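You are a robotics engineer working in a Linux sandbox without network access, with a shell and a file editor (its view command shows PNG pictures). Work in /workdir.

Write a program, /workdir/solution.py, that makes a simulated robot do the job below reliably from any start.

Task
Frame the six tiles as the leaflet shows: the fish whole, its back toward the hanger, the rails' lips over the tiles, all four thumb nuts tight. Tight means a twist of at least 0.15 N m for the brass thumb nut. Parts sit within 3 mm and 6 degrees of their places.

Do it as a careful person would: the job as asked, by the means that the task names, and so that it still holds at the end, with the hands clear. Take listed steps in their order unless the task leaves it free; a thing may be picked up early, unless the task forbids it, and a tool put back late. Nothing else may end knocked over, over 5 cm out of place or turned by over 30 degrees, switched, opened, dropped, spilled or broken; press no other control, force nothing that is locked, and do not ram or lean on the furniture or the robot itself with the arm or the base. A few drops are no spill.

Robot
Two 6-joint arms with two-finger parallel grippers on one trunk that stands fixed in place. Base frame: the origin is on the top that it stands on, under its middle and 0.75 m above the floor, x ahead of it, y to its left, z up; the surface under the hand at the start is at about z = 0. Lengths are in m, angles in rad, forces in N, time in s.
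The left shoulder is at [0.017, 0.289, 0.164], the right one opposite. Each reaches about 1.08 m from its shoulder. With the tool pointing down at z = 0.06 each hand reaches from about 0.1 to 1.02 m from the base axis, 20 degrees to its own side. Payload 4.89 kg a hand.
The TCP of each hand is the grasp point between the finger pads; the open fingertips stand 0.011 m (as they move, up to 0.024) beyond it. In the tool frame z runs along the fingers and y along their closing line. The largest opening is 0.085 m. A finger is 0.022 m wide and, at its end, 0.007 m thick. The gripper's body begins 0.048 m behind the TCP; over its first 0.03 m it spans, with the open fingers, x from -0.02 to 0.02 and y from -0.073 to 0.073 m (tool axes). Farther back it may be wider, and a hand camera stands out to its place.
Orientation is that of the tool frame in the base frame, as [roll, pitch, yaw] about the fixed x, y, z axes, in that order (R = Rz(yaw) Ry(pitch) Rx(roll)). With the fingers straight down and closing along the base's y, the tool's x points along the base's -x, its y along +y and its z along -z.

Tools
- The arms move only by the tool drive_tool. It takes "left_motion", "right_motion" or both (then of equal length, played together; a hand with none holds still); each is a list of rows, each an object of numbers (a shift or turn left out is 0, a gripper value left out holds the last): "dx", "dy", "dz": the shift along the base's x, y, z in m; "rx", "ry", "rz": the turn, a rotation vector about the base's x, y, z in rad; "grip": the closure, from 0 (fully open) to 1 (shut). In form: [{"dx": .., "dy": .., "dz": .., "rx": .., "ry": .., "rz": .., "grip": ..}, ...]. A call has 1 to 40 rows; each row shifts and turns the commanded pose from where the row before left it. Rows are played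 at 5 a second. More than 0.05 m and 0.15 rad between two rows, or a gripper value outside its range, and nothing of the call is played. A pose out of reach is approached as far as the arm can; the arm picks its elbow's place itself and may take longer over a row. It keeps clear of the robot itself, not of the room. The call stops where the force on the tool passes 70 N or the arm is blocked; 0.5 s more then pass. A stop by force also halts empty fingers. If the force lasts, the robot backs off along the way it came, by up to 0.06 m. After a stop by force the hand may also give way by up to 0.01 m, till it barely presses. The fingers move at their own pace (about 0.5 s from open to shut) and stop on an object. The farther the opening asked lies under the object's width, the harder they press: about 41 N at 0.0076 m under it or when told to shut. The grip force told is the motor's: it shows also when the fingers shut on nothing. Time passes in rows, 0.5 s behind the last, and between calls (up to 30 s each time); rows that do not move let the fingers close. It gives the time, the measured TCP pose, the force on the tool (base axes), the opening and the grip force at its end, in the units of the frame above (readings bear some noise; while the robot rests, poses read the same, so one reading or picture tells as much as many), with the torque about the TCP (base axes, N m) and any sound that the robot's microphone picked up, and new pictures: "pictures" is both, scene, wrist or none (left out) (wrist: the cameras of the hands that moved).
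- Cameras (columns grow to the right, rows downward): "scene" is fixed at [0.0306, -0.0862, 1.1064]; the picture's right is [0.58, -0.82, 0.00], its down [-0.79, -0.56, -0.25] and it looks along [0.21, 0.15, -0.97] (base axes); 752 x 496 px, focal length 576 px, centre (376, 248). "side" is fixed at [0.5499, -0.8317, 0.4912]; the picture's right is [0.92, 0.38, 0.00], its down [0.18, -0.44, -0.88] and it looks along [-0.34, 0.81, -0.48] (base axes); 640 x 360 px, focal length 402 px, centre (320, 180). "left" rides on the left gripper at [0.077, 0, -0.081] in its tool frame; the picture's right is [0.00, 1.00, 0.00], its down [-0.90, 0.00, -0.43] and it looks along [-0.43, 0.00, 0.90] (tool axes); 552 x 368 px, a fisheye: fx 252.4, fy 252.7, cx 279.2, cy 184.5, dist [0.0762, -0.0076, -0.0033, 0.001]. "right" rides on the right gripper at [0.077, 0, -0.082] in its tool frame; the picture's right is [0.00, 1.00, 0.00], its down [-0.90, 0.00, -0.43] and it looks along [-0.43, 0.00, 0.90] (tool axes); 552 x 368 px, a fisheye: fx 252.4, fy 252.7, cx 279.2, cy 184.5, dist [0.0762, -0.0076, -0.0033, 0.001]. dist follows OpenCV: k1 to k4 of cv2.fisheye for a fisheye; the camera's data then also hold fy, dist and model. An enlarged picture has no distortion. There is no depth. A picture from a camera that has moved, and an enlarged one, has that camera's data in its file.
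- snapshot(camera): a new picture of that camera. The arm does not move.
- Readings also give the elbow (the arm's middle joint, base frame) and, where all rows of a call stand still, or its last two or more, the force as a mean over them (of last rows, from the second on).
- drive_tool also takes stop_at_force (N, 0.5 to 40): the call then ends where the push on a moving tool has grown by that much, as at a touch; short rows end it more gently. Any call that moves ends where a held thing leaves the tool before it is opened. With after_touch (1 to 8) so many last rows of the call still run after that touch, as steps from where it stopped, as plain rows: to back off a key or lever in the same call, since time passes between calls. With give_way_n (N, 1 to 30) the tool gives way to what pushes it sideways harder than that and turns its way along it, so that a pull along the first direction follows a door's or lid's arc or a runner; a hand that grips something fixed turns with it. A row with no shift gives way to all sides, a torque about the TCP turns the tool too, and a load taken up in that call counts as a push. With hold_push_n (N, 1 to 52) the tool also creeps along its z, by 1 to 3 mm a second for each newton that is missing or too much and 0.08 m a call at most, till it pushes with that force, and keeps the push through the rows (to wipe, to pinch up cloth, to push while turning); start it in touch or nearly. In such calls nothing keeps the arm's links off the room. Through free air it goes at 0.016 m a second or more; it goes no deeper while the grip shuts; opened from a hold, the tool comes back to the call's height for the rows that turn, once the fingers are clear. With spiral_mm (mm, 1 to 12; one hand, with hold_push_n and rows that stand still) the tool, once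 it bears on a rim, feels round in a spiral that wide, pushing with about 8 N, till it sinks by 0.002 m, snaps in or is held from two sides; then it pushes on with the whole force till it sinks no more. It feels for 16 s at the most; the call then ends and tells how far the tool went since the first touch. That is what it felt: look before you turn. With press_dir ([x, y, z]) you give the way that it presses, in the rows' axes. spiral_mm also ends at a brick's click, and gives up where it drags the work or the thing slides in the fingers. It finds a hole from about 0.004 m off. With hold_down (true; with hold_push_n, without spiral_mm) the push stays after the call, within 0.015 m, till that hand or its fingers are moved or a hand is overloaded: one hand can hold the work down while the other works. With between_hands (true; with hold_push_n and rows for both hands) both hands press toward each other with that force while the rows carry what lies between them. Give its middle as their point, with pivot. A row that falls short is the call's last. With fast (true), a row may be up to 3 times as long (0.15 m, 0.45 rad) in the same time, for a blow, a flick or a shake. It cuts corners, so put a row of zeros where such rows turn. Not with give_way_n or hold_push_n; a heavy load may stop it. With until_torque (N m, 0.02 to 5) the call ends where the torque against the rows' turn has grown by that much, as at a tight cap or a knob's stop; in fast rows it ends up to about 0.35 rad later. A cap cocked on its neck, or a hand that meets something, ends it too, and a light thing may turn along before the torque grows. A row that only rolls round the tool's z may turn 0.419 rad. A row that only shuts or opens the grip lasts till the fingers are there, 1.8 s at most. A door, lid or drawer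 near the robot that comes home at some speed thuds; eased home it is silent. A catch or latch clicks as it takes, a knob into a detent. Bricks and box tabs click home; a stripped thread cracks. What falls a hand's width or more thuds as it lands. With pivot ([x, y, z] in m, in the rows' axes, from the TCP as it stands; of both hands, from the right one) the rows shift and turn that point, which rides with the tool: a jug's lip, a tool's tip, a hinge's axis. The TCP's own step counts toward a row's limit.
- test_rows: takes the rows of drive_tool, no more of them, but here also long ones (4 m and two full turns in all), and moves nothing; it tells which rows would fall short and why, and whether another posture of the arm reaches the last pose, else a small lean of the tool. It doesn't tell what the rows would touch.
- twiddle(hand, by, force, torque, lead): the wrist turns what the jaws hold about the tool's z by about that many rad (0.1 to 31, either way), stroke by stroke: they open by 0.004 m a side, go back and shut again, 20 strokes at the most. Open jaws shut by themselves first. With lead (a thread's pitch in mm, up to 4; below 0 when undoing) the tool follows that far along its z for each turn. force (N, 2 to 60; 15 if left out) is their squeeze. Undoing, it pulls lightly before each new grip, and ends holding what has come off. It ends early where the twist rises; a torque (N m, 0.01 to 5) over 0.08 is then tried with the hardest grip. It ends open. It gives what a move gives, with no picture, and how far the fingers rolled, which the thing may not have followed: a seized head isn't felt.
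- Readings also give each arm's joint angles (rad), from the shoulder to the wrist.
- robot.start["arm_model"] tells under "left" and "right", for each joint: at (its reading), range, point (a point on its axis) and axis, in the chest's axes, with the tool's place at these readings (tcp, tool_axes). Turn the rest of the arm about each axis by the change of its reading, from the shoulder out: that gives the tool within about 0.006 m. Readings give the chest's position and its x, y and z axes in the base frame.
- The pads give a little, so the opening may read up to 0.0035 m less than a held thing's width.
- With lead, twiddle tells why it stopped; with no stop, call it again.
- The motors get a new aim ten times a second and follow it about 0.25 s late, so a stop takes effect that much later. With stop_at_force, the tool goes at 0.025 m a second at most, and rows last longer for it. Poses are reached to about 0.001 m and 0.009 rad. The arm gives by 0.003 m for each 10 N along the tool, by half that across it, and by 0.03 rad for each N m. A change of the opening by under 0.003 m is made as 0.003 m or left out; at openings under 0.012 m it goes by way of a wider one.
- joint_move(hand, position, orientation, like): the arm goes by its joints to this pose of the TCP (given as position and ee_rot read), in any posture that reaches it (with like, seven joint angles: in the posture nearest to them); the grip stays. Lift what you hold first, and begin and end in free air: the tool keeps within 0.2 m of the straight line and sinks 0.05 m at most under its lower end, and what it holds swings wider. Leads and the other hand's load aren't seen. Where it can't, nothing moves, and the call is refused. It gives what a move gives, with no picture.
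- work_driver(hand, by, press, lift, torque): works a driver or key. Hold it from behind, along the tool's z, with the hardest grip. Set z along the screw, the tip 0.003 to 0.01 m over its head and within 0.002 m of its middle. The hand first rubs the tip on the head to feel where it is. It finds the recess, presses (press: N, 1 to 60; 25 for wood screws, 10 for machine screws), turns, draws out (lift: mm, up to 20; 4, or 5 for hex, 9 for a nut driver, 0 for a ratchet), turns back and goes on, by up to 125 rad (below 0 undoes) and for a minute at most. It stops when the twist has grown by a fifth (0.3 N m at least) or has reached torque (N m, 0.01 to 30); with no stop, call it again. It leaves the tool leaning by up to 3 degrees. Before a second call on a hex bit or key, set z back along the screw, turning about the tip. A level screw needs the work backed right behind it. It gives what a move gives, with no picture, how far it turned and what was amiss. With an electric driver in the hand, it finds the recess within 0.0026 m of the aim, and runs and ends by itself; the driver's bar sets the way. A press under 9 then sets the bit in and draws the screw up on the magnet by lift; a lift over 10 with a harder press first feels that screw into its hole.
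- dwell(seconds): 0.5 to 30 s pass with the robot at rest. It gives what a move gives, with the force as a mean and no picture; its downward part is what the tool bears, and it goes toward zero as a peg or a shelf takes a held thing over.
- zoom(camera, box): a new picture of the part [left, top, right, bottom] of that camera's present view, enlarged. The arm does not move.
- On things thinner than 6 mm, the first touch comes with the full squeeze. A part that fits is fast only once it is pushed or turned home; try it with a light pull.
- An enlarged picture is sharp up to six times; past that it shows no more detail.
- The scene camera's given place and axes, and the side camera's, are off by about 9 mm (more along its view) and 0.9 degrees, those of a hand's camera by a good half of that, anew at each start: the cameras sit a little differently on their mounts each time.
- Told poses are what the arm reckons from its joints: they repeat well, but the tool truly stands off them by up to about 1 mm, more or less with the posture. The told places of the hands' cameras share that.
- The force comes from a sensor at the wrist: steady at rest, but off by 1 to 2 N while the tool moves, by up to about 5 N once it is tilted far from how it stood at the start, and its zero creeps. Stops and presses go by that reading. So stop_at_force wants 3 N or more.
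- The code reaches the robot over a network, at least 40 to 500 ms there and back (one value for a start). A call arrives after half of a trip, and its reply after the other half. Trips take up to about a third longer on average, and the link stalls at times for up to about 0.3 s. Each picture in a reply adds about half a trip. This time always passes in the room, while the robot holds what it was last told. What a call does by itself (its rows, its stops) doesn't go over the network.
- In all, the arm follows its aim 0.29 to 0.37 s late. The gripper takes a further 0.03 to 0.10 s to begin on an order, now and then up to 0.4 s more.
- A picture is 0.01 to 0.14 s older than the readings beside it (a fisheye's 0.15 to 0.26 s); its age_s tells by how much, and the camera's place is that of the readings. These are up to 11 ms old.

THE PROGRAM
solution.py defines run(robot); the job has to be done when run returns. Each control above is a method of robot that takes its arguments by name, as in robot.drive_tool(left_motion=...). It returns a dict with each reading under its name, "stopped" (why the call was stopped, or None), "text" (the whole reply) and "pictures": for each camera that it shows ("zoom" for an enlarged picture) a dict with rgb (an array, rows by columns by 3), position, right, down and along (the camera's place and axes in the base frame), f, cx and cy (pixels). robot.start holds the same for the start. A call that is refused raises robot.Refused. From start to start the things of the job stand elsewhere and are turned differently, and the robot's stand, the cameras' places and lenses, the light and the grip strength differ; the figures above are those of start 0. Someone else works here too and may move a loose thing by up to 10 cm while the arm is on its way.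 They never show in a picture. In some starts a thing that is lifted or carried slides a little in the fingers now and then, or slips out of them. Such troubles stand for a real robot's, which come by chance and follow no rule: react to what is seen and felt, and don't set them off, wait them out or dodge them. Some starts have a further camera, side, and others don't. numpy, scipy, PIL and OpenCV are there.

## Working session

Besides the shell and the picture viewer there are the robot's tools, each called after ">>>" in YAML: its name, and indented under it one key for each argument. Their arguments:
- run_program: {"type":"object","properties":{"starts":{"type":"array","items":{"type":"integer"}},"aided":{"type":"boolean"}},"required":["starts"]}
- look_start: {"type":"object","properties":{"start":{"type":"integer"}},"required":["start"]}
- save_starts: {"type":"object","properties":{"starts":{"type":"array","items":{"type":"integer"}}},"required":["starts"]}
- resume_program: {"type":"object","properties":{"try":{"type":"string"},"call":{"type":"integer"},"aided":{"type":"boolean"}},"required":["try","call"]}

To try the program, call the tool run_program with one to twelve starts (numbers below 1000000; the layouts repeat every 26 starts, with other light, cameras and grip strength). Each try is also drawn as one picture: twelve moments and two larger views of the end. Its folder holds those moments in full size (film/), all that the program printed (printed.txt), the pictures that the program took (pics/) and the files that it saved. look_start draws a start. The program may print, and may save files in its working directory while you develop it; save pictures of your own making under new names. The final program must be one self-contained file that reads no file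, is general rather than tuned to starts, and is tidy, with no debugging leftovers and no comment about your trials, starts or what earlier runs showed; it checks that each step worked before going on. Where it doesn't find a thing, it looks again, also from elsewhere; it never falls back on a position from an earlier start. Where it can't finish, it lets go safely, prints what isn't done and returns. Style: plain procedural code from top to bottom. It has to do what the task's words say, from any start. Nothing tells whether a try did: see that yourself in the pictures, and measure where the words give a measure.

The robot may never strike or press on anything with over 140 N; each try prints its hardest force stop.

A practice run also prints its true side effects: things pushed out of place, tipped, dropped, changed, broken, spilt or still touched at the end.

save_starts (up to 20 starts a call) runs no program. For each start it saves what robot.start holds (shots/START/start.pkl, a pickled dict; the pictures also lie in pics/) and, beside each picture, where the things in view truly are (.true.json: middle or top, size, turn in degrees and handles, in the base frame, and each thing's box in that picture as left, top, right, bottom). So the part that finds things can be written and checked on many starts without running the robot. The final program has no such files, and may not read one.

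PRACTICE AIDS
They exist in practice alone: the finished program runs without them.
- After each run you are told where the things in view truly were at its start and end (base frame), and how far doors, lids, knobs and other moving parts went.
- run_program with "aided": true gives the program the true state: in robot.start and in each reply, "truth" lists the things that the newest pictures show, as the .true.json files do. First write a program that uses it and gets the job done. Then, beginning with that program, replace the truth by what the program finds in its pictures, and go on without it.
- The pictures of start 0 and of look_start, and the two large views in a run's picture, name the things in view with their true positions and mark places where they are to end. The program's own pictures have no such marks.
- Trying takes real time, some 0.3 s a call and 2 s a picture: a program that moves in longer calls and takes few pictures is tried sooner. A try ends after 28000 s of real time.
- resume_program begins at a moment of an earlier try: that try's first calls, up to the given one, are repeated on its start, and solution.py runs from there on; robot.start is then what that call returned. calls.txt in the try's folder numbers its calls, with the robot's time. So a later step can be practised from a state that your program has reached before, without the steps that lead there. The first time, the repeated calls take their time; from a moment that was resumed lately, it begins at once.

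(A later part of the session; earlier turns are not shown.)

```bash
cd /workdir; cat src/80_handle.py src/90_job.py
```

```text
# ---------------------------------------------------------------- taking and carrying

def holds(hand, width):
    return -7 * MM < gap_of(hand) - width < 4 * MM


def lift(hand, load=None):
    move(hand, aloft(spot_of(hand), gap_of(hand), load))


def lower(hand, z, force):
    """Goes straight down till the hand meets something, to this height at the lowest. Gives the height reached."""
    move(hand, spot_of(hand) + spot_at(z=z - spot_of(hand)[2]), pace=0.004, stop_at_force=force)
    return spot_of(hand)[2]


def let_go(hand, gap):
    set_gap(hand, gap)
    back = drawn_back(spot_of(hand), 0.02)
    move(hand, back, aloft(back, gap))


def confirm(hand, part):
    """Measures a part that lies flat from close by. Tells whether it lies as it was thought to."""
    kind, before = part["kind"], part["pose"]
    view = look(hand, outline_corners(SHAPES[kind], before, 0.025))
    outline = search_edges([view], SHAPES[kind], before, 8 * MM, 0.05) @ pose_at(0, GRIPS[kind][0])
    likeness, colour, pose = read_part(view, kind, outline)
    note("confirm", kind, part["colour"], likeness, inv(before) @ pose)
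    if likeness < CERTAINTY[kind][1] or colour != part["colour"]:
        forget(part)
        mislay(before, False)
        return False
    part["pose"] = pose_at(*pose[:2, 3], 0, yaw_of(before if kind == "nut" else pose))
    part["range"] = 0.0
    return not differ(before, part["pose"], 8 * MM, 0.15)


def close_on(hand, spot, gap):
    """Comes along the fingers to a spot with them this far open, and shuts them if it gets there."""
    move(hand, drawn_back(spot, 0.022), gap=gap)
    settle(hand, drawn_back(spot, 0.022))
    move(hand, spot, pace=0.004, stop_at_force=5)
    if np.linalg.norm((spot_of(hand) - spot)[:3]) < 3 * MM:
        set_gap(hand, 0)
    note("close on", hand, (spot_of(hand) - spot) * 1000, gap_of(hand), cell["reading"][hand + "_finger_force"])


def grasp(hand, part, grip):
    """Grips and lifts a part, which then counts as loose no more. Tells whether it came up."""
    kind, spot = part["kind"], spot_for(part["pose"] @ grip, spot_of(hand)[3])
    forget(part)
    close_on(hand, spot, open_gap(kind, grip))
    if holds(hand, grip_width(kind, grip)):
        if lies_flat(part) or not move(hand, spot_of(hand) + spot_at(z=0.025), pace=0.005, stop_at_force=8):
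            lift(hand, (SHAPES[kind], inv(grip)))
            return True
    cell["failures"].append((hand, spot))
    let_go(hand, open_gap(kind, grip))
    mislay(part["pose"], True)
    return False


def set_down(hand, part, grip, *spots):
    """Lays the held part on the bench at the first of these spots that the hand gets to, and notes how it lies there."""
    kind = part["kind"]
    gap, load = open_gap(kind, grip), (SHAPES[kind], inv(grip))
    for spot in spots:
        there = travel(hand, aloft(spot, gap, load), gap, load) and not move(hand, spot + spot_at(z=0.02), pace=CARRYING_PACE)
        if not holds(hand, grip_width(kind, grip)):
            return mislay(hand_pose(hand), True)
        if there:
            break
        cell["failures"].append((hand, spot))
    lower(hand, spot[2] - 7 * MM, 4)
    pose, held = hand_pose(hand) @ load[1], holds(hand, grip_width(kind, grip))
    note("set down", pose, held, (spot_of(hand) - spot)[2] * 1000)
    let_go(hand, gap)
    if held and pose[2, 2] > np.cos(0.25) and pose[2, 3] < 6 * MM:
        cell["parts"].append(dict(part, pose=levelled(pose, 0), range=np.inf))
    else:
        mislay(pose, True)


def hand_over(plan):
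    """Passes the part that the plan's hand holds to the other hand, in the air. Tells whether that one has it."""
    giver, taker, spots, kind = plan["hand"], other(plan["hand"]), plan["meeting"], plan["part"]["kind"]
    gaps = {giver: open_gap(kind, plan["grip"]), taker: open_gap(kind, plan["second"])}
    load, run_up = (SHAPES[kind], inv(plan["grip"])), drawn_back(spots[taker], MEETING_RUN_UP)
    if not (travel(giver, spots[giver], gaps[giver], load) and holds(giver, gaps[giver] - GRIP_PLAY)
            and follow(taker, path_to(taker, run_up, gaps[taker], None, spots[giver]), gap=gaps[taker])):
        return False
    load = measure_load(giver, load) or load
    close_on(taker, spot_for(hand_pose(giver) @ load[1] @ plan["second"], run_up[3]), gaps[taker])
    taken = holds(taker, gaps[taker] - GRIP_PLAY)
    note("handed over", taken, cell["reading"][giver + "_ft_force"], cell["reading"][giver + "_moment"])
    free = giver if taken else taker
    set_gap(free, gaps[free])
    move(free, drawn_back(spot_of(free), MEETING_RUN_UP), pace=0.02)
    return taken


def rub(hand, trace, push):
    """Pushes down and moves the hand through these points, which are in the board's axes and start where it is."""
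    steps = np.diff([(0, 0), (0, 0), *trace], axis=0)
    play(hand, [row_of(cell["board"][:3, :2] @ step, [0, 0, 0]) for step in steps], hold_push_n=push)


def drag(hand, top, shift):
    """Presses the shut fingers on a point on top of a part and draws it by a shift, which is in the board's axes."""
    above = spot_at(*top + [0, 0, fingertip_drop(0) + 0.015], spot_of(hand)[3])
    move(hand, aloft(above, 0), gap=0)
    move(hand, above)
    if lower(hand, above[2] - 0.022, 3) > above[2] - 0.02:
        rub(hand, np.linspace(0, shift, 2 + int(np.linalg.norm(shift) / (3 * MM))), 4)
    lift(hand)


def shove(part):
    """Drags a part that no hand can grip a little way, to where there is most room round it."""
    kind, others = part["kind"], things(but=part)
    rim = np.c_[outline_corners(SHAPES[kind], part["pose"], 8 * MM), np.zeros(8)]
    shifts = [SHOVE * np.array([np.cos(turn), np.sin(turn), 0, 0]) for turn in cell["attempts"] + np.arange(8) * np.pi / 4]
    shift = max(shifts, key=lambda shift: sum(min(from_things(ball + shift, others), from_leaflet(ball + shift), 5 * MM)
                                              for ball in rim) + 0.2 * min(between(rim + shift, POLE), 0.06))
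    top = (pose_at(*0.15 * shift[:2], to_surface(kind, part["pose"][2, :3])) @ part["pose"] @ middle_of(kind))[:3, 3]
    ways = [(hand, np.array([spot, spot + spot_at(*shift)])) for hand in cell["hands"] for turn in np.arange(12) * np.pi / 6
            for spot in windings(hand, pose_at(*top + [0, 0, fingertip_drop(0)], turn))]
    for hand, way in sorted(ways, key=lambda way: -clearance(*way, 0))[:6]:
        if clearance(hand, way, 0) > 3 * MM and travel(hand, aloft(way[0], 0), 0, later=way):
            note("shove", part["pose"], shift)
            drag(hand, top, shift[:3] @ cell["board"][:3, :2])
            break
    forget(part)
    mislay(part["pose"], True)


# ---------------------------------------------------------------- keeping track of the board

def spot_board(view):
    """The pose of a board that may lie anywhere in the view, and how well it matches."""
    guess = find_board(view, area_round(cell["board"], 0.25), 0.3)
    return (None, 0.0) if guess is None else match_board(view, guess)


def locate_board(hand, load=None):
    """Measures the board anew from where the hand is. Gives the view, or None if it doesn't show the board."""
    view = look(hand, board_points(0.008), load)
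    pose, share = match_board(view, cell["board"])
    if share < 0.7:
        whole = look(hand, None, load)
        elsewhere, better = spot_board(whole)
        note("board doubtful", share, better)
        if better > max(share, match_board(whole, pose)[1]) + 0.05:
            view, pose, share = whole, elsewhere, better
    if share < 0.4:
        return None
    before, cell["board"] = cell["board"], pose
    bare = dict(view, blockers=view["blockers"] + fitted())
    fine, fine_share = fit_pose([bare], SHAPES["board"], pose, BOARD_SPREADS, reaches=REACHES[1:])
    view["board"] = fine if fine_share > 0.6 else pose
    note("board", inv(before) @ view["board"], share, fine_share, (inv(pose) @ fine)[:3, 3] * 1000)
    cell["board"] = levelled(view["board"], 0)
    return view


def cramped():
    """Whether the board lies so that the hands have little room at a slot that is still to fill."""
    return any(all(put[0] < 0.5 for put in puts(slot)) for step in cell["steps"] for slot in vacant(step))


def tow_board():
    """Draws the board by a bare stud toward the middle of the bench, the way on which least lies about."""
    middle = cell["board"][:2, 3]
    way = complex(*HANDIEST_PLACE - middle)
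    shifts = [way * min(1, TOW / abs(way)) * np.exp(1j * turn) for turn in (0, 0.4, -0.4, 0.8, -0.8)]
    ends = [pose_at(shift.real, shift.imag) @ cell["board"] for shift in shifts]
    balls = np.vstack([POLE] + [footprint(part["kind"], part["pose"]) for part in cell["parts"]])
    end = max(ends, key=lambda pose: min(from_things(balls, [(pose, SHAPES["board"])]), 0.01))
    shift = spot_at(*end[:2, 3] - middle)
    studs = [cell["board"] @ slot["pose"] for slot in vacant(cell["steps"][-1])]
    for stud in sorted(studs, key=lambda stud: -stud[:2, 3] @ shift[:2]):
        for hand, turn in product(cell["hands"], np.arange(4) * np.pi / 2):
            for spot in windings(hand, pose_at(*stud[:2, 3], FRAME_TOP + 2 * MM + fingertip_drop(0), np.angle(way) + turn)):
                if clearance(hand, [spot, spot + shift], 0.025) > 0.015 and travel(hand, aloft(spot, 0.025), 0.025, later=[spot]):
                    before = cell["board"]
                    if locate_board(hand) is None or differ(before, cell["board"], 5 * MM, 0.05):
                        return False
                    close_on(hand, spot + spot_at(*(cell["board"] @ inv(before) @ stud - stud)[:2, 3]), 0.025)
                    gripped = abs(gap_of(hand) - 5 * MM) < 3 * MM
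                    if gripped:
                        move(hand, spot_of(hand) + shift, pace=0.005, stop_at_force=20)
                        cell["board"] = end
                    set_gap(hand, 0.025)
                    move(hand, at_height(spot_of(hand), 0.15), gap=FULL_GAP)
                    locate_board(hand)
                    note("towed", inv(before) @ cell["board"])
                    return gripped
    return False


# ---------------------------------------------------------------- fitting a part

def measure_load(hand, load):
    """The load as it now sits in the fingers, or None if it isn't found there."""
    shape, held = load
    view = look(hand, outline_corners(shape, hand_pose(hand) @ held, 0.008))
    spreads = [3 * MM, MM, 2 * MM, 0.01, 0.06, 0.015]
    x, share = max((fit_edges([view], shape, lambda x, view: view["hand"] @ small_move(x) @ held, spreads, reaches)
                    for reaches in (REACHES, WIDE_REACHES)), key=lambda fit: fit[1])
    note("load", small_move(x), share)
    return (shape, small_move(x) @ held) if share > 0.45 else None


def line_up(hand, kind, load, target):
    """Brings the load over its target, measuring both till they stay put. Gives the hand's spot for it to sit there."""
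    for _ in range(3):
        before, start, measured = cell["board"], spot_of(hand), measure_load(hand, load)
        view = measured and locate_board(hand, measured)
        if view is None or differ(before, cell["board"], 0.015, 0.15):
            return None
        place = view["board"] @ target
        if kind == "nut":
            close = look(hand, outline_corners(SHAPES["stud"], place, 0.008), measured)
            stud, share = fit_pose([close], SHAPES["stud"], place, [MM, MM, 1e-5, 1e-4, 1e-4, 1e-4], 1.5 * MM)
            note("stud fit", inv(hand_pose(hand)) @ stud @ inv(place) @ hand_pose(hand), share)
            place = stud if share > 0.6 else place
        goal = spot_for(levelled(place, target[2, 3]) @ inv(levelled(measured[1], measured[1][2, 3])), start[3])
        settle(hand, goal + spot_at(z=HOVER[kind]))
        if (np.abs(spot_of(hand) - start)[:4] < [3 * MM, 3 * MM, 15 * MM, 0.04]).all():
            break
    return goal


def seat_tile(hand, goal, offset):
    """Sets a tile down and, with a light push on it, rubs it in between the ribs and up to those that it is near."""
    left = lower(hand, goal[2] - 3 * MM, 4) - goal[2]
    if left > 4 * MM:
        note("caught", left * 1000)
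        return False
    to_and_fro = [] if abs(offset[0]) > 0.5 * MM else [(x * MM, 0) for x in (2, 2, -2, -2, 0)]
    rub(hand, [*to_and_fro, -np.sign(offset.round(3)) * (OFF_THE_RIBS + RIB_PLAY) * (np.abs(offset) < STAND_OFF / 2)], 4)
    note("down", left * 1000, (spot_of(hand) - goal)[2] * 1000, cell["board"][:3, :2].T @ (spot_of(hand) - goal)[:3] * 1000, cell["reading"][hand + "_ft_force"])
    return True


def seat_rail(hand, goal, outward):
    """Slips a rail over its studs, rubbing it round where it catches on them or on a lap, and draws it outward."""
    for aim, enough, force in ((9.5 * MM, 13 * MM, 4), (-2 * MM, 3.5 * MM, 8)):
        z = lower(hand, goal[2] + aim, force)
        note("rail at", (spot_of(hand) - goal) * 1000, cell["reading"][hand + "_ft_force"], cell["reading"][hand + "_moment"])
        if z > goal[2] + enough:
            rub(hand, RUBBING, force + 2)
            note("rubbed", (spot_of(hand) - goal) * 1000, cell["reading"][hand + "_ft_force"], cell["reading"][hand + "_moment"])
        if spot_of(hand)[2] > goal[2] + enough:
            return False
        if aim > 0:
            move(hand, spot_of(hand) + spot_at(*1.5 * MM * outward))
    return True


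def seat_nut(hand, goal):
    """Feels a nut on to its stud: it is on when it sinks deeper than it does at a touch beside its hole."""
    def touch(x, y):
        above = goal + spot_at(*pose_of(goal)[:3, :3] @ [x, y, 12 * MM])
        move(hand, at_height(spot_of(hand), above[2]))
        settle(hand, above)
        z = lower(hand, goal[2] + 2 * MM, 3)
        note("touch", x * 1000, y * 1000, (z - goal[2]) * 1000)
        return z

    on_tip = touch(0, 4 * MM)
    return any(holds(hand, GRIPS["nut"][1]) and on_tip - touch(*1.4 * dither) > 1.5 * MM for dither in DITHERS)


def bring_down(hand, slot, load):
    """Lowers the load into its slot, measuring anew and aiming a little aside when it catches. Tells whether it sits."""
    kind, target = slot["kind"], slot["pose"] @ slot["offset"]
    for dither in np.zeros((2, 2)) if kind == "nut" else 0.8 * DITHERS:
        goal = line_up(hand, kind, load, target @ pose_at(*dither))
        if goal is None or not holds(hand, GRIPS[kind][1]):
            return False
        if kind == "tile":
            sits = seat_tile(hand, goal, slot["offset"][:2, 3])
        else:
            sits = seat_nut(hand, goal) if kind == "nut" else seat_rail(hand, goal, -(cell["board"] @ target)[:3, 1])
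        if sits or not holds(hand, GRIPS[kind][1]):
            return sits
        move(hand, at_height(spot_of(hand), goal[2] + HOVER[kind]))
    return False


def grip_anew(hand, start, z, gap):
    """Lets go of the nut, turns back to the stroke's start and grips again at this height."""
    back = on_grid(np.array([*start[:2], z, *start[3:]]) - spot_of(hand))
    count = max(1, int(np.ceil(abs(back[3]) / 0.4)))
    play(hand, [{"grip": closure(0.031)}] + [{"rz": back[3] / count}] * count
         + [row_of([*back[:2] * (np.abs(back[:2]) > 1.5 * MM), min(0.0, back[2])], [0, 0, 0]), {"grip": closure(gap)}])


def run_down(hand, stroke):
    """Runs a nut down its stud in quick strokes with a light grip. Tells whether it came to bear."""
    start, total, count = spot_of(hand), 0.0, int(np.ceil(stroke / 0.4))
    lowest = FRAME_TOP + grips("nut")[0][2, 3] - 1.5 * MM
    play(hand, [{"dz": -MM}])
    for _ in range(int(LONGEST_RUN / stroke) + 1):
        bears = "torque grew" in (play(hand, [{"rz": -stroke / count}] * count, until_torque=0.15) or "")
        total += start[3] - spot_of(hand)[3]
        grip_anew(hand, start, max(lowest, start[2] - total / (2 * np.pi) * THREAD_PITCH), 0 if bears else 0.021)
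        if bears or not holds(hand, GRIPS["nut"][1]) or gap_of(hand) < 0.0215:
            break
    note("run down", total, bears, (spot_of(hand) - start) * 1000)
    return bears


def tighten(hand, stroke, unloaded):
    """Turns a nut on in small steps with the hardest grip, reading the torque after each. Tells whether it is tight."""
    start, torques = spot_of(hand), []
    for _ in range(3):
        for _ in range(int(min(stroke, 0.8) / TIGHTENING_STEP)):
            play(hand, [{"rz": -TIGHTENING_STEP}])
            torques.append(cell["reading"][hand + "_moment"][2] - unloaded)
            if torques[-1] > AMPLY_TIGHT or sum(torque > TIGHT for torque in torques) == 4:
                note("tight", np.array(torques), unloaded)
                return True
        grip_anew(hand, start, start[2], 0)
    note("not tight", np.array(torques), unloaded)
    return False


def measure_slot(hand, slot):
    """Measures the part in a slot anew. Tells whether it was found there."""
    view = locate_board(hand)
    if view is None:
        return False
    view["blockers"] += fitted(but=slot)
    kind, home, yaw = slot["kind"], view["board"] @ slot["pose"], yaw_of(slot["offset"])
    spreads = [2 * MM] * 3 + [0.03, 0.03, 1e-4 if kind == "nut" else 0.03]
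    if kind == "tile":
        pose = match_face(view, slot["colour"], [home @ pose_at(yaw=turn) for turn in np.linspace(0, yaw, 1 + int(abs(yaw) / 0.04))])
        pose, share = (None, 0.0) if pose is None else fit_pose([view], SHAPES[kind], pose, spreads, reaches=REACHES[1:])
    else:
        pose, share = fit_pose([view], SHAPES[kind], home @ slot["offset"], spreads, 3 * MM, spreads[-1])
    note("slot", slot["name"], None if pose is None else inv(home) @ pose, share)
    if share > 0.4:
        slot["offset"] = inv(home) @ pose
    return share > 0.4


def nudge(hand, slot, outward, proud):
    """Pushes a tile that stands proud of its place by that much inward, with the shut fingers."""
    way = cell["board"][:3, :2] @ outward
    square = yaw_of(cell["board"]) + np.round((spot_of(hand)[3] - yaw_of(cell["board"])) / (np.pi / 2)) * np.pi / 2
    reach = np.abs(way @ pose_at(yaw=square)[:3, :2]) @ SHUT_FINGERS
    edge = moved(cell["board"] @ slot["pose"], [*24 * MM * outward, 3 * MM + fingertip_drop(0)]) + reach * way
    end = spot_at(*edge - RIB_PLAY * way, square)
    behind = end + spot_at(*way * (proud + 5 * MM))
    move(hand, at_height(behind, end[2] + 0.025), gap=0)
    settle(hand, at_height(behind, end[2] + 0.025))
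    if lower(hand, end[2], 4) < end[2] + 2 * MM:
        move(hand, end, pace=0.003, stop_at_force=8)
        note("nudge", outward, proud * 1000, (spot_of(hand) - end)[:3] @ way * 1000)
        move(hand, behind)
    lift(hand)


def true_up(hand, slot):
    """Draws a laid tile off a rib that it lies on, and pushes it in till it leaves room for the rails.

    Tells whether it was found in its slot.
    """
    (column, row), start = TILE_PLACES[slot["colour"]], spot_of(hand)
    sides = [np.array(side, float) for side in ((0, row), (column, 0)) if any(side)]
    free = [side for side in sides if from_things(np.r_[moved(cell["board"] @ slot["pose"], [*32 * MM * side, 9 * MM]), 0], fitted()) > 0]
    ribs = [-side for side in sides] if column else [np.array(side, float) for side in ((0, -row), (1, 0), (-1, 0))]
    for _ in range(5):
        if not measure_slot(hand, slot):
            return False
        corners = outline_corners(SHAPES["tile"], slot["offset"])[:, :2]
        overlaps = [(corners @ side).max() - 24 * MM for side in ribs]
        proud = [(corners @ side).max() - 24 * MM for side in free]
        if max(overlaps) > 2.5 * MM:
            shift = -sum(side * (overlap + MM * abs(side @ sum(sides))) for side, overlap in zip(ribs, overlaps) if overlap > 2 * MM)
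            note("drag", shift * 1000)
            drag(hand, moved(cell["board"] @ slot["pose"] @ slot["offset"], [0, 0, 10 * MM]), shift)
        elif max(proud, default=0) > 1.1 * MM:
            nudge(hand, slot, free[np.argmax(proud)], max(proud))
        else:
            break
        move(hand, start, gap=GRIPS["tile"][1] + GRIP_PLAY)
    return True


def finish(hand, slot, stroke, unloaded):
    """With the hand on the part in a slot or over it: screws a nut on, lets go, trues a tile up, and checks the result."""
    kind, tight = slot["kind"], False
    if holds(hand, GRIPS[kind][1]):
        if kind == "nut":
            bears = run_down(hand, stroke)
            tight, slot["idle"], slot["offset"] = bears and tighten(hand, stroke, unloaded), not bears, pose_at(z=0 if bears else 3 * MM)
        set_gap(hand, GRIPS[kind][1] + 5 * MM)
    lift(hand)
    found = true_up(hand, slot) if kind == "tile" else measure_slot(hand, slot)
    height = slot["offset"][2, 3]
    slot["idle"] = slot["idle"] and height > 4.5 * MM
    slot["filled"] = tight or found and lies_in(slot, cell["board"] @ slot["pose"] @ slot["offset"])
    slot["done"] = slot["filled"] and height < 2.8 * MM and (tight if kind == "nut" else not differ(slot["offset"], np.eye(4), 2.8 * MM, 0.07))
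    if not slot["filled"]:
        mislay(cell["board"] @ slot["pose"], True)

# ---------------------------------------------------------------- the job

def choices(step):
    """The plans to try for filling one of the step's slots, best first. A part that has gone astray is fetched first."""
    parts, ways_in = candidates(step[0]), [(slot, put) for slot in vacant(step) for put in puts(slot)]
    if not ways_in:
        return []
    strays = [part for part in parts if not lies_flat(part)]
    direct = [] if strays else plans(parts, ways_in)
    if direct and direct[0]["ease"] >= 0.6 * max(put[0] for _, put in ways_in):
        return direct
    return [plan for plan in detours(strays or parts, ways_in) if not direct or plan["ease"] > direct[0]["ease"]] + direct


def doubt_tiles():
    """Has the tiles looked over again, as long as a rail is still to come."""
    for step in cell["steps"][:len(TILE_PLACES)] if vacant(cell["steps"][-2]) else ():
        step[0]["done"] = False


def carry_out(plan):
    """With the hand over the plan's part: takes it, and fits it in its slot or lays it in a better place."""
    hand, part, slot, grip = plan["hand"], plan["part"], plan["slot"], plan["grip"]
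    kind, width = part["kind"], grip_width(part["kind"], grip)
    gap, load = open_gap(kind, grip), (SHAPES[kind], inv(grip))
    if lies_flat(part) and not confirm(hand, part) or not grasp(hand, part, grip):
        return
    if apart(part["pose"], cell["board"]) < STRAY_REACH and not lies_flat(part):
        doubt_tiles()
    if slot is None and plan["meeting"] and holds(hand, width) and hand_over(plan):
        return set_down(other(hand), part, plan["second"], plan["put"])
    if slot is not None and holds(hand, width) and travel(hand, aloft(plan["put"], gap, load), gap, load, [plan["put"]]):
        slot.update(offset=inv(cell["board"] @ slot["pose"]) @ pose_of(plan["put"]) @ load[1], idle=False)
        unloaded = cell["reading"][hand + "_moment"][2]
        if bring_down(hand, slot, load):
            slot["filled"] = True
            return finish(hand, slot, plan["stroke"], unloaded)
        doubt_tiles()
    if not holds(hand, width):
        note("DROPPED", kind, spot_of(hand))
        return mislay(hand_pose(hand), True)
    if slot is None and not plan["meeting"]:
        return set_down(hand, part, grip, plan["put"], plan["pick"])
    cell["failures"].append((hand, plan["pick" if slot is None else "put"]))
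    set_down(hand, part, grip, plan["pick"])


def revisit(slot):
    """Goes back to a part that lies in its slot but is not done."""
    kind = slot["kind"]
    gap = GRIPS[kind][1] + GRIP_PLAY
    for _, hand, number, spot, stroke, _ in sorted(puts(slot), key=lambda put: put[5] - 4 * put[0])[:6]:
        if travel(hand, aloft(spot, gap), gap, later=[spot]):
            unloaded = cell["reading"][hand + "_moment"][2]
            if kind == "nut" and measure_slot(hand, slot):
                seat = cell["board"] @ slot["pose"] @ pose_at(z=max(slot["offset"][2, 3], 0) + MM)
                close_on(hand, spot_for(seat @ grips(kind)[number], spot[3]), gap)
            return finish(hand, slot, stroke, unloaded)


def work_on(step):
    """Makes one attempt to get on with a step."""
    unfinished = [slot for slot in step if slot["filled"] and not slot["done"]]
    if unfinished:
        return revisit(unfinished[0])
    make_sure(step)
    if not all_at_hand(step) and cell["searches"] < MOST_SEARCHES:
        return look_for(step)
    options = choices(step)
    for plan in options[:8]:
        hand, kind = plan["hand"], step[0]["kind"]
        gap, load = open_gap(kind, plan["grip"]), (SHAPES[kind], inv(plan["grip"]))
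        note("plan", plan["slot"]["name"] if plan["slot"] else "handover" if plan["meeting"] else "detour", hand, plan["pick"], plan["put"], plan["ease"], plan.get("stroke"))
        later = [] if plan.get("meeting") else [aloft(plan["put"], gap, load), plan["put"]]
        if travel(hand, aloft(plan["pick"], gap, load), gap, later=[plan["pick"], *later]):
            return carry_out(plan)
        cell["failures"].append((hand, plan["pick"]))
    if candidates(step[0]) and not options:
        shove(min(candidates(step[0]), key=lies_flat))


def assemble():
    """Works on the first step that isn't done, again and again, for as long as the job gets on."""
    roomy, most_done, setbacks = pose_at(z=1), 0, 0
    while setbacks < MOST_ATTEMPTS:
        steps = [step for step in cell["steps"] if not all(slot["done"] for slot in step)]
        if not steps:
            return
        if differ(roomy, cell["board"], 0.01, 0.1) and (not cramped() or tow_board() or setbacks > 1):
            roomy = cell["board"]
        work_on(steps[0])
        cell["attempts"] += 1
        done = sum(slot["done"] for step in cell["steps"] for slot in step)
        most_done, setbacks = max(most_done, done), 0 if done > most_done else setbacks + (done == most_done)


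def stand_clear():
    """Sets down whatever a hand still holds, and parks the arms."""
    for hand in HANDS:
        if gap_of(hand) > 5 * MM and cell["reading"][hand + "_finger_force"] > 10:
            lower(hand, 0.02, 4)
            let_go(hand, gap_of(hand) + 5 * MM)
    for hand in HANDS + HANDS[:1]:
        park(hand, parking_spots(hand)[0])


def run(robot):
    begin(robot)
    try:
        if get_bearings():
            search(kit_complete)
            assemble()
    except robot.Refused as refusal:
        print("The robot refused a call:", refusal)
    stand_clear()
    undone = [slot["name"] + (" (laid, but not checked off)" if slot["filled"] else "")
              for step in cell["steps"] for slot in step if not slot["done"]]
    print("Not done: " + ", ".join(undone) if undone else "The frame is finished.")
```

```bash
cd /workdir; cat dev/log.py dev/rec.py dev/truth.py dev/st.py dev/resume.sh; ls runs/036_start28 | head; grep -n -i "stop\|force" runs/036_start28/log.txt | head -20; wc -l runs/036_start*/log.txt
```

```text
import pickle,time
D=[]; LOG=open('log.txt','w')
def fmt(a):
    if isinstance(a,np.ndarray) and a.shape==(4,4): return str(np.round(a[:3,3]*1000,1).tolist()+np.round(np.degrees(Rotation.from_matrix(a[:3,:3]).as_rotvec()),1).tolist())
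    if isinstance(a,np.ndarray): return str(np.round(a,3).tolist())
    if isinstance(a,float): return '%.3g'%a
    return str(a)
def note(*a): print('%4.0f'%cell['reading']['clock'],*map(fmt,a),file=LOG,flush=True)
_look=look
def look(camera,points=None,load=None):
    v=_look(camera,points,load)
    import inspect
    D.append({**{k:x for k,x in v.items() if k not in('log','rgb','blockers')},'blockers':list(v['blockers']),'jpg':cv2.imencode('.png',v['rgb'])[1],'camera':camera,'t':cell['reading']['clock'],'by':[f.function for f in inspect.stack(0)[1:4]],'board':cell['board'],'filled':[s['name'] for st in cell['steps'] for s in st if s['filled']],'truth':TRUTH[0]})
    return v
TRUTH=[None]
_call=call
def call(name,**a):
    r=_call(name,**a)
    if 'truth' in r: TRUTH[0]=r['truth']
    s=r.get('stopped')
    if s and 'grew by' not in s and 'as much as was asked' not in s: note('STOP',s[:150])
    if 'sound' in r.get('text','').lower(): note('SOUND',[x for x in r['text'].split('\n') if 'sound' in x.lower()])
    return r
_run=run
def run(robot):
    try: _run(robot)
    except SystemExit: print('gave up')
    finally: pickle.dump(D,open('D.pkl','wb'))

NCALL=[0]
_call2=call
def call(name,**a):
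    NCALL[0]+=1
    return _call2(name,**a)
def dump_state():
    S={k:v for k,v in cell.items() if k not in('robot','reading')}
    S['lens']={k:{**{a:b for a,b in v.items() if a not in('log','rgb')},'size':v['rgb'].shape} for k,v in cell['lens'].items()}
    pickle.dump(S,open('state_%d.pkl'%NCALL[0],'wb'))
_work_on=work_on
def work_on(slots):
    dump_state(); note('STATE',NCALL[0],slots[0]['name'],'real %d'%(time.time()-T0))
    if cell['searches']>=1 and not all_at_hand(slots) or time.time()-T0>3600: note('GIVE UP'); raise SystemExit
    return _work_on(slots)
T0=time.time()
def truth_list(T):
    out=[]
    for t in T:
        p=pose_at(t['centre'][0],t['centre'][1],0,np.radians(t['yaw'])); n=t['name']
        if 'backboard' in n: out.append(dict(kind='board',colour=None,pose=p@pose_at(0,-.011)))
        elif 'tile picture leaflet' in n: out.append(dict(kind='leaflet',colour=None,pose=p@pose_at(0,-.0965)))
        elif 'picture tile' in n: out.append(dict(kind='tile',colour=n.split()[0],pose=p))
        elif 'frame rail' in n: out.append(dict(kind=n.split()[0]+' rail',colour=None,pose=p@pose_at(0,-.002)))
        elif 'thumb nut' in n: out.append(dict(kind='nut',colour=None,pose=p))
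    return out
exec(open('/workdir/dev/data.py').read())
note=lambda *a:None
def load_state(run,n):
    fake_start(0); S=pickle.load(open(f'/workdir/runs/{run}/state_{n}.pkl','rb')); S.pop('lens'); cell.update(S)
    step=[st for st in cell['steps'] if not all(s['done'] for s in st)][0]
    return step
at={h:parking_spots(h)[0] for h in HANDS}; spot_of=lambda h:at[h]; gap_of=lambda h:0.03
def deg(s): return np.round(np.asarray(s)*[1000,1000,1000,57.3,57.3,57.3]).tolist()
#!/bin/bash
# usage: resume.sh run call [extra files]   builds a solution that goes on from a dumped state
cd /workdir; python3 - "$1" "$2" <<'P' > tmp/state.py
import sys,base64,zlib
b=base64.b64encode(zlib.compress(open(f'runs/{sys.argv[1]}/state_{sys.argv[2]}.pkl','rb').read())).decode()
print(f'''
def begin(robot):
    import base64,zlib
    cell.clear(); cell.update(pickle.loads(zlib.decompress(base64.b64decode("{b}"))))
    for v in cell['lens'].values(): v['rgb']=np.zeros(v['size'],np.uint8)
    cell.update(robot=robot,reading=robot.start); NCALL[0]={sys.argv[2]}
    if 'left_position' not in robot.start: call('dwell',seconds=.5)
def get_bearings(): return True
def kit_complete(): return True
_search3=search
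def search(found,near=None): return True if found is kit_complete else _search3(found,near)
''')
P
shift; shift; dev/build.sh dev/truth.py dev/log.py dev/rec.py tmp/state.py "$@"
D.pkl
calls.txt
film
film.png
log.txt
pics
printed.txt
solution.py
state_1013.pkl
state_1028.pkl
12: 160 STOP stopped in row 9 (left hand): the held thing left the tool; the commanded pose is now the measured one
68: 324 STOP stopped in row 3 (left hand): the held thing left the tool; the commanded pose is now the measured one
291:1055 STOP stopped in row 7 (left hand): the held thing left the tool; the commanded pose is now the measured one
456:2093 STOP stopped in row 30 (left hand): the held thing left the tool; the commanded pose is now the measured one
465:2153 STOP stopped in row 2 (left hand): the force on the tool passed its limit at 70 N (the readings are from after the stop); the commanded pose is now the mea
478:2225 STOP stopped in row 2 (left hand): the force on the tool passed its limit at 70 N (the readings are from after the stop); the commanded pose is now the mea
   241 runs/036_start27/log.txt
   511 runs/036_start28/log.txt
  1000 runs/036_start30/log.txt
   342 runs/036_start32/log.txt
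   308 runs/036_start34/log.txt
   247 runs/036_start39/log.txt
  2649 total
```

```bash
cd /workdir; sed -n 400,511p runs/036_start28/log.txt | cut -c1-200
```

```text
1647 STATE 1043 thumb nut 1 real 1068
1647 plan detour left [0.381, -0.048, 0.053, -0.661, -0.579, -0.859] [0.401, -0.136, 0.027, -0.668, 0.524, 0.0] 0.877 None
1667 close on left [0.084, -0.147, 3.453, 3.454, -7.127, -6.074] 0.0123 38.6
1670 MISLAID [368.3, -72.6, 28.0, -54.2, -66.6, -64.3] True
1670 STATE 1052 thumb nut 1 real 1079
1710 examine nut None [366.3, -79.6, 7.0, 0.0, 0.0, -0.0] [361.8, -65.7, 29.0, -2.3, 1.2, 7.1] 0.789
1727 examine nut None [314.9, 31.8, 34.6, 20.5, -25.6, 141.1] [315.6, 29.6, 40.7, -58.6, -159.8, -20.9] 0.71
1727 STATE 1080 thumb nut 1 real 1112
1727 plan handover right [0.307, 0.042, 0.052, 1.988, 0.867, -0.149] [0.333, 0.125, 0.025, 0.37, 0.873, 0.0] 0.696 None
1752 close on right [-0.197, 0.139, 0.525, -0.718, 1.836, 2.536] 0.0231 39
1772 load [-0.7, -0.0, 0.8, -0.0, -0.6, -0.0] 0.833
1777 close on left [-0.27, 0.274, 0.08, 2.482, 2.038, 2.96] 0.0237 38.9
1777 handed over True [-1.1, -2.3, -2.2] [-0.13, -0.01, -0.07]
1792 set down [320.0, 120.6, -0.2, 0.2, 0.0, 100.8] True -0.235
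1794 STATE 1103 thumb nut 1 real 1153
1794 plan thumb nut 2 left [0.32, 0.121, 0.029, 0.364, -0.0, 0.0] [0.345, 0.057, 0.058, 0.493, -0.0, 0.0] 1 2.44
1798 confirm nut None 0.971 [-0.9, 0.8, 0.2, 0.0, 0.0, -0.0]
1802 close on left [0.031, 0.054, -0.004, -6.245, -4.0, 3.593] 0.0231 38.7
1807 INJECT nut [-87.9, -60.5, 84.7, -0.5, -0.5, -160.2]
1809 DROPPED nut [0.346, 0.056, 0.085, 0.489, -0.007, 0.006]
1809 MISLAID [345.6, 56.1, 84.7, 0.4, -0.3, 28.0] True
1809 STATE 1114 thumb nut 1 real 1162
1823 examine nut None [353.6, 74.3, 7.0, 0.0, 0.0, -0.0] [346.6, 49.6, 34.1, -72.0, -36.9, -36.4] 0.563
1823 STATE 1126 thumb nut 1 real 1170
1823 plan detour left [0.349, 0.071, 0.05, 2.111, 0.806, 0.507] [0.416, 0.048, 0.026, 2.012, -0.524, 0.0] 0.989 None
1841 close on left [0.367, -0.125, 2.188, -29.702, 17.03, -32.102] 0.0267 38.6
1851 set down [413.2, 54.7, 31.9, -0.4, 0.6, -84.2] True 29.6
1853 MISLAID [413.2, 54.7, 31.9, -0.4, 0.6, -84.2] True
1853 STATE 1138 thumb nut 1 real 1197
1885 examine nut None [410.0, 85.9, 7.0, 0.0, 0.0, -0.0] [409.0, 87.0, 14.1, -27.6, 177.7, 1.3] 0.739
1885 STATE 1151 thumb nut 1 real 1212
1885 plan handover right [0.4, 0.097, 0.025, 2.276, 0.873, -0.015] [0.418, 0.049, 0.025, -0.941, 0.873, 0.0] 1 None
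1910 close on right [0.448, -1.384, 0.189, -1.539, -1.609, -3.532] 0.024 38.9
1932 load [0.8, -0.1, 2.0, -0.0, 1.0, -0.1] 0.81
1936 close on left [-0.336, -0.234, 0.547, -3.873, 0.91, 1.627] 0.024 39.1
1936 handed over True [0.5, -0.5, 0.2] [-0.09, 0.01, -0.07]
1948 set down [413.9, 56.0, 28.3, -0.5, 0.4, 46.4] True 28.4
1950 MISLAID [413.9, 56.0, 28.3, -0.5, 0.4, 46.4] True
1950 STATE 1174 thumb nut 1 real 1250
1975 examine nut None [441.2, -65.5, 7.0, 0.0, 0.0, -0.0] [433.4, -64.8, 28.9, 1.0, 0.0, 179.2] 0.787
1975 STATE 1189 thumb nut 1 real 1264
1975 plan detour left [0.434, -0.065, 0.055, -1.394, -0.0, -0.011] [0.41, -0.12, 0.026, -1.394, -0.0, 0.0] 1 None
1985 close on left [0.679, -0.261, -0.021, 5.946, 3.0, 1.931] 0.0237 38.9
1989 MISLAID [433.4, -64.8, 28.9, -1.0, -0.0, -179.8] True
1989 STATE 1196 thumb nut 1 real 1276
2005 examine nut None [437.3, -85.4, 7.0, 0.0, 0.0, 0.0] [436.2, -69.1, 28.7, -1.0, 0.7, -168.3] 0.793
2030 examine nut None [245.8, -132.6, 7.0, 0.0, 0.0, -0.0] [264.4, -105.7, 21.0, -1.4, 113.9, -116.1] 0.538
2030 STATE 1218 thumb nut 1 real 1296
2030 plan detour left [0.437, -0.069, 0.054, -1.942, -0.0, -0.014] [0.41, -0.12, 0.026, -1.942, -0.0, 0.0] 1 None
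2043 close on left [-0.052, 0.594, -1.009, 1.998, -7.0, 1.548] 0.0237 38.9
2046 MISLAID [436.2, -69.1, 28.7, 1.1, -0.3, 148.8] True
2046 STATE 1227 thumb nut 1 real 1308
2070 examine nut None [440.2, -52.0, 7.0, 0.0, 0.0, -0.0] [437.6, -68.5, 43.3, -18.1, -172.9, -17.2] 0.6
2070 STATE 1239 thumb nut 1 real 1320
2070 plan handover left [0.433, -0.054, 0.052, 1.908, 0.873, -0.0] [0.367, -0.147, 0.025, 2.955, 0.873, 0.0] 1 None
2084 close on left [-0.147, -0.071, 0.942, 2.049, 2.335, 1.593] 0.0237 38.6
2093 STOP stopped in row 30 (left hand): the held thing left the tool; the commanded pose is now the measured one
2093 DROPPED nut [0.323, 0.196, 0.109, -0.168, -0.267, -0.449]
2093 MISLAID [323.1, 196.0, 109.1, -26.8, -12.9, -12.8] True
2093 STATE 1248 thumb nut 1 real 1343
2115 examine nut None [142.8, 155.2, 7.0, 0.0, 0.0, 0.0] [160.3, 147.1, 28.6, 2.1, 2.3, -16.7] 0.764
2136 examine nut None [338.9, 162.7, 7.0, 0.0, 0.0, 0.0] [335.1, 153.1, 28.9, -0.5, -0.7, 179.6] 0.803
2136 STATE 1269 thumb nut 1 real 1364
2136 plan detour left [0.335, 0.153, 0.054, -0.467, -0.0, 0.009] [0.35, 0.18, 0.026, -0.467, -0.0, 0.0] 1 None
2148 close on left [0.089, 0.102, -0.376, -4.384, -4.0, -3.774] 0.024 39.1
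2153 STOP stopped in row 2 (left hand): the force on the tool passed its limit at 70 N (the readings are from after the stop); the commanded pose is now the mea
2158 set down [335.0, 151.6, 29.0, 0.2, -0.4, 53.3] True 0.124
2160 MISLAID [335.0, 151.6, 29.0, 0.2, -0.4, 53.3] True
2160 STATE 1282 thumb nut 1 real 1394
2160 plan detour left [0.161, 0.146, 0.054, -2.286, 0.0, -0.053] [0.14, 0.15, 0.026, -2.286, -0.0, 0.0] 1 None
2173 close on left [-0.003, 0.475, 0.197, -5.73, 4.0, 2.828] 0.0243 38.7
2179 set down [138.8, 149.5, 27.7, 0.1, -0.6, 129.5] True 27.6
2181 MISLAID [138.8, 149.5, 27.7, 0.1, -0.6, 129.5] True
2181 STATE 1295 thumb nut 1 real 1411
2209 examine nut None [140.1, 161.7, 7.0, 0.0, 0.0, 0.0] [136.5, 146.8, 28.3, 2.8, -2.2, 167.1] 0.771
2209 STATE 1307 thumb nut 1 real 1423
2209 plan detour left [0.137, 0.146, 0.054, -2.526, -0.0, -0.041] [0.14, 0.12, 0.026, -2.525, -0.0, 0.0] 1 None
2220 close on left [0.326, -0.465, -0.234, -2.004, 0.0, 9.528] 0.0231 38.8
2225 STOP stopped in row 2 (left hand): the force on the tool passed its limit at 70 N (the readings are from after the stop); the commanded pose is now the mea
2228 set down [136.8, 147.5, 39.7, 2.7, -1.7, 135.5] True 11.5
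2230 MISLAID [136.8, 147.5, 39.7, 2.7, -1.7, 135.5] True
2230 STATE 1320 thumb nut 1 real 1448
2250 examine nut None [145.0, 157.5, 7.0, 0.0, 0.0, -0.0] [136.8, 152.9, 30.9, 83.4, 27.4, -34.5] 0.543
2270 examine nut None [133.6, 128.8, 7.0, 0.0, 0.0, 0.0] [135.6, 145.0, 28.4, -0.9, 0.0, -153.4] 0.876
2270 STATE 1344 thumb nut 1 real 1468
2270 plan detour left [0.136, 0.145, 0.054, -1.183, 0.0, -0.011] [0.17, 0.15, 0.026, -1.183, -0.0, 0.0] 1 None
2285 close on left [-0.033, -0.643, 0.632, 1.775, 4.0, -1.825] 0.024 39.1
2291 set down [170.8, 149.9, 27.5, 1.5, 0.6, -167.6] True 27.5
2293 MISLAID [170.8, 149.9, 27.5, 1.5, 0.6, -167.6] True
2293 STATE 1357 thumb nut 1 real 1489
2322 examine nut None [156.6, 159.7, 7.0, 0.0, 0.0, 0.0] [170.0, 150.0, 28.9, 0.5, 0.4, 7.3] 0.744
2322 STATE 1369 thumb nut 1 real 1504
2322 plan detour left [0.17, 0.15, 0.054, -2.583, 0.0, -0.011] [0.2, 0.15, 0.026, -2.583, -0.0, 0.0] 1 None
2334 close on left [0.045, 1.085, 0.444, -2.08, -0.0, -3.181] 0.0231 38.8
2340 set down [201.3, 149.7, 27.5, 0.2, 0.7, 131.6] True 27.5
2342 MISLAID [201.3, 149.7, 27.5, 0.2, 0.7, 131.6] True
2342 STATE 1380 thumb nut 1 real 1523
2360 examine nut None [207.9, 134.9, 7.0, 0.0, 0.0, -0.0] [200.8, 148.9, 29.1, -1.8, 0.5, 156.6] 0.862
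2360 STATE 1392 thumb nut 1 real 1533
2360 plan detour left [0.2, 0.149, 0.055, 0.913, -0.0, -0.023] [0.2, 0.12, 0.026, 0.913, -0.0, 0.0] 1 None
2372 close on left [0.061, 0.201, 0.252, -0.483, 4.0, -1.653] 0.024 39.3
2378 set down [200.0, 118.5, 27.8, -0.1, -0.2, -28.0] True 27.7
2381 MISLAID [200.0, 118.5, 27.8, -0.1, -0.2, -28.0] True
2381 STATE 1406 thumb nut 1 real 1551
2403 examine nut None [200.0, 102.9, 7.0, 0.0, 0.0, 0.0] [199.7, 118.2, 29.1, 1.9, 0.5, 174.7] 0.765
2403 STATE 1418 thumb nut 1 real 1562
2403 plan detour left [0.2, 0.118, 0.055, -1.512, 0.0, -0.022] [0.2, 0.09, 0.026, -1.512, -0.0, 0.0] 1 None
2417 close on left [0.754, 0.37, 0.625, -0.904, 4.0, 4.495] 0.0231 38.8
2422 set down [200.3, 89.7, 28.0, 0.5, -0.4, -167.0] True 27.9
2424 MISLAID [200.3, 89.7, 28.0, 0.5, -0.4, -167.0] True
2424 STATE 1431 thumb nut 1 real 1581
2449 examine nut None [202.9, 105.4, 7.0, 0.0, 0.0, 0.0] [200.0, 89.8, 29.1, 0.9, -1.2, -7.4] 0.799
```

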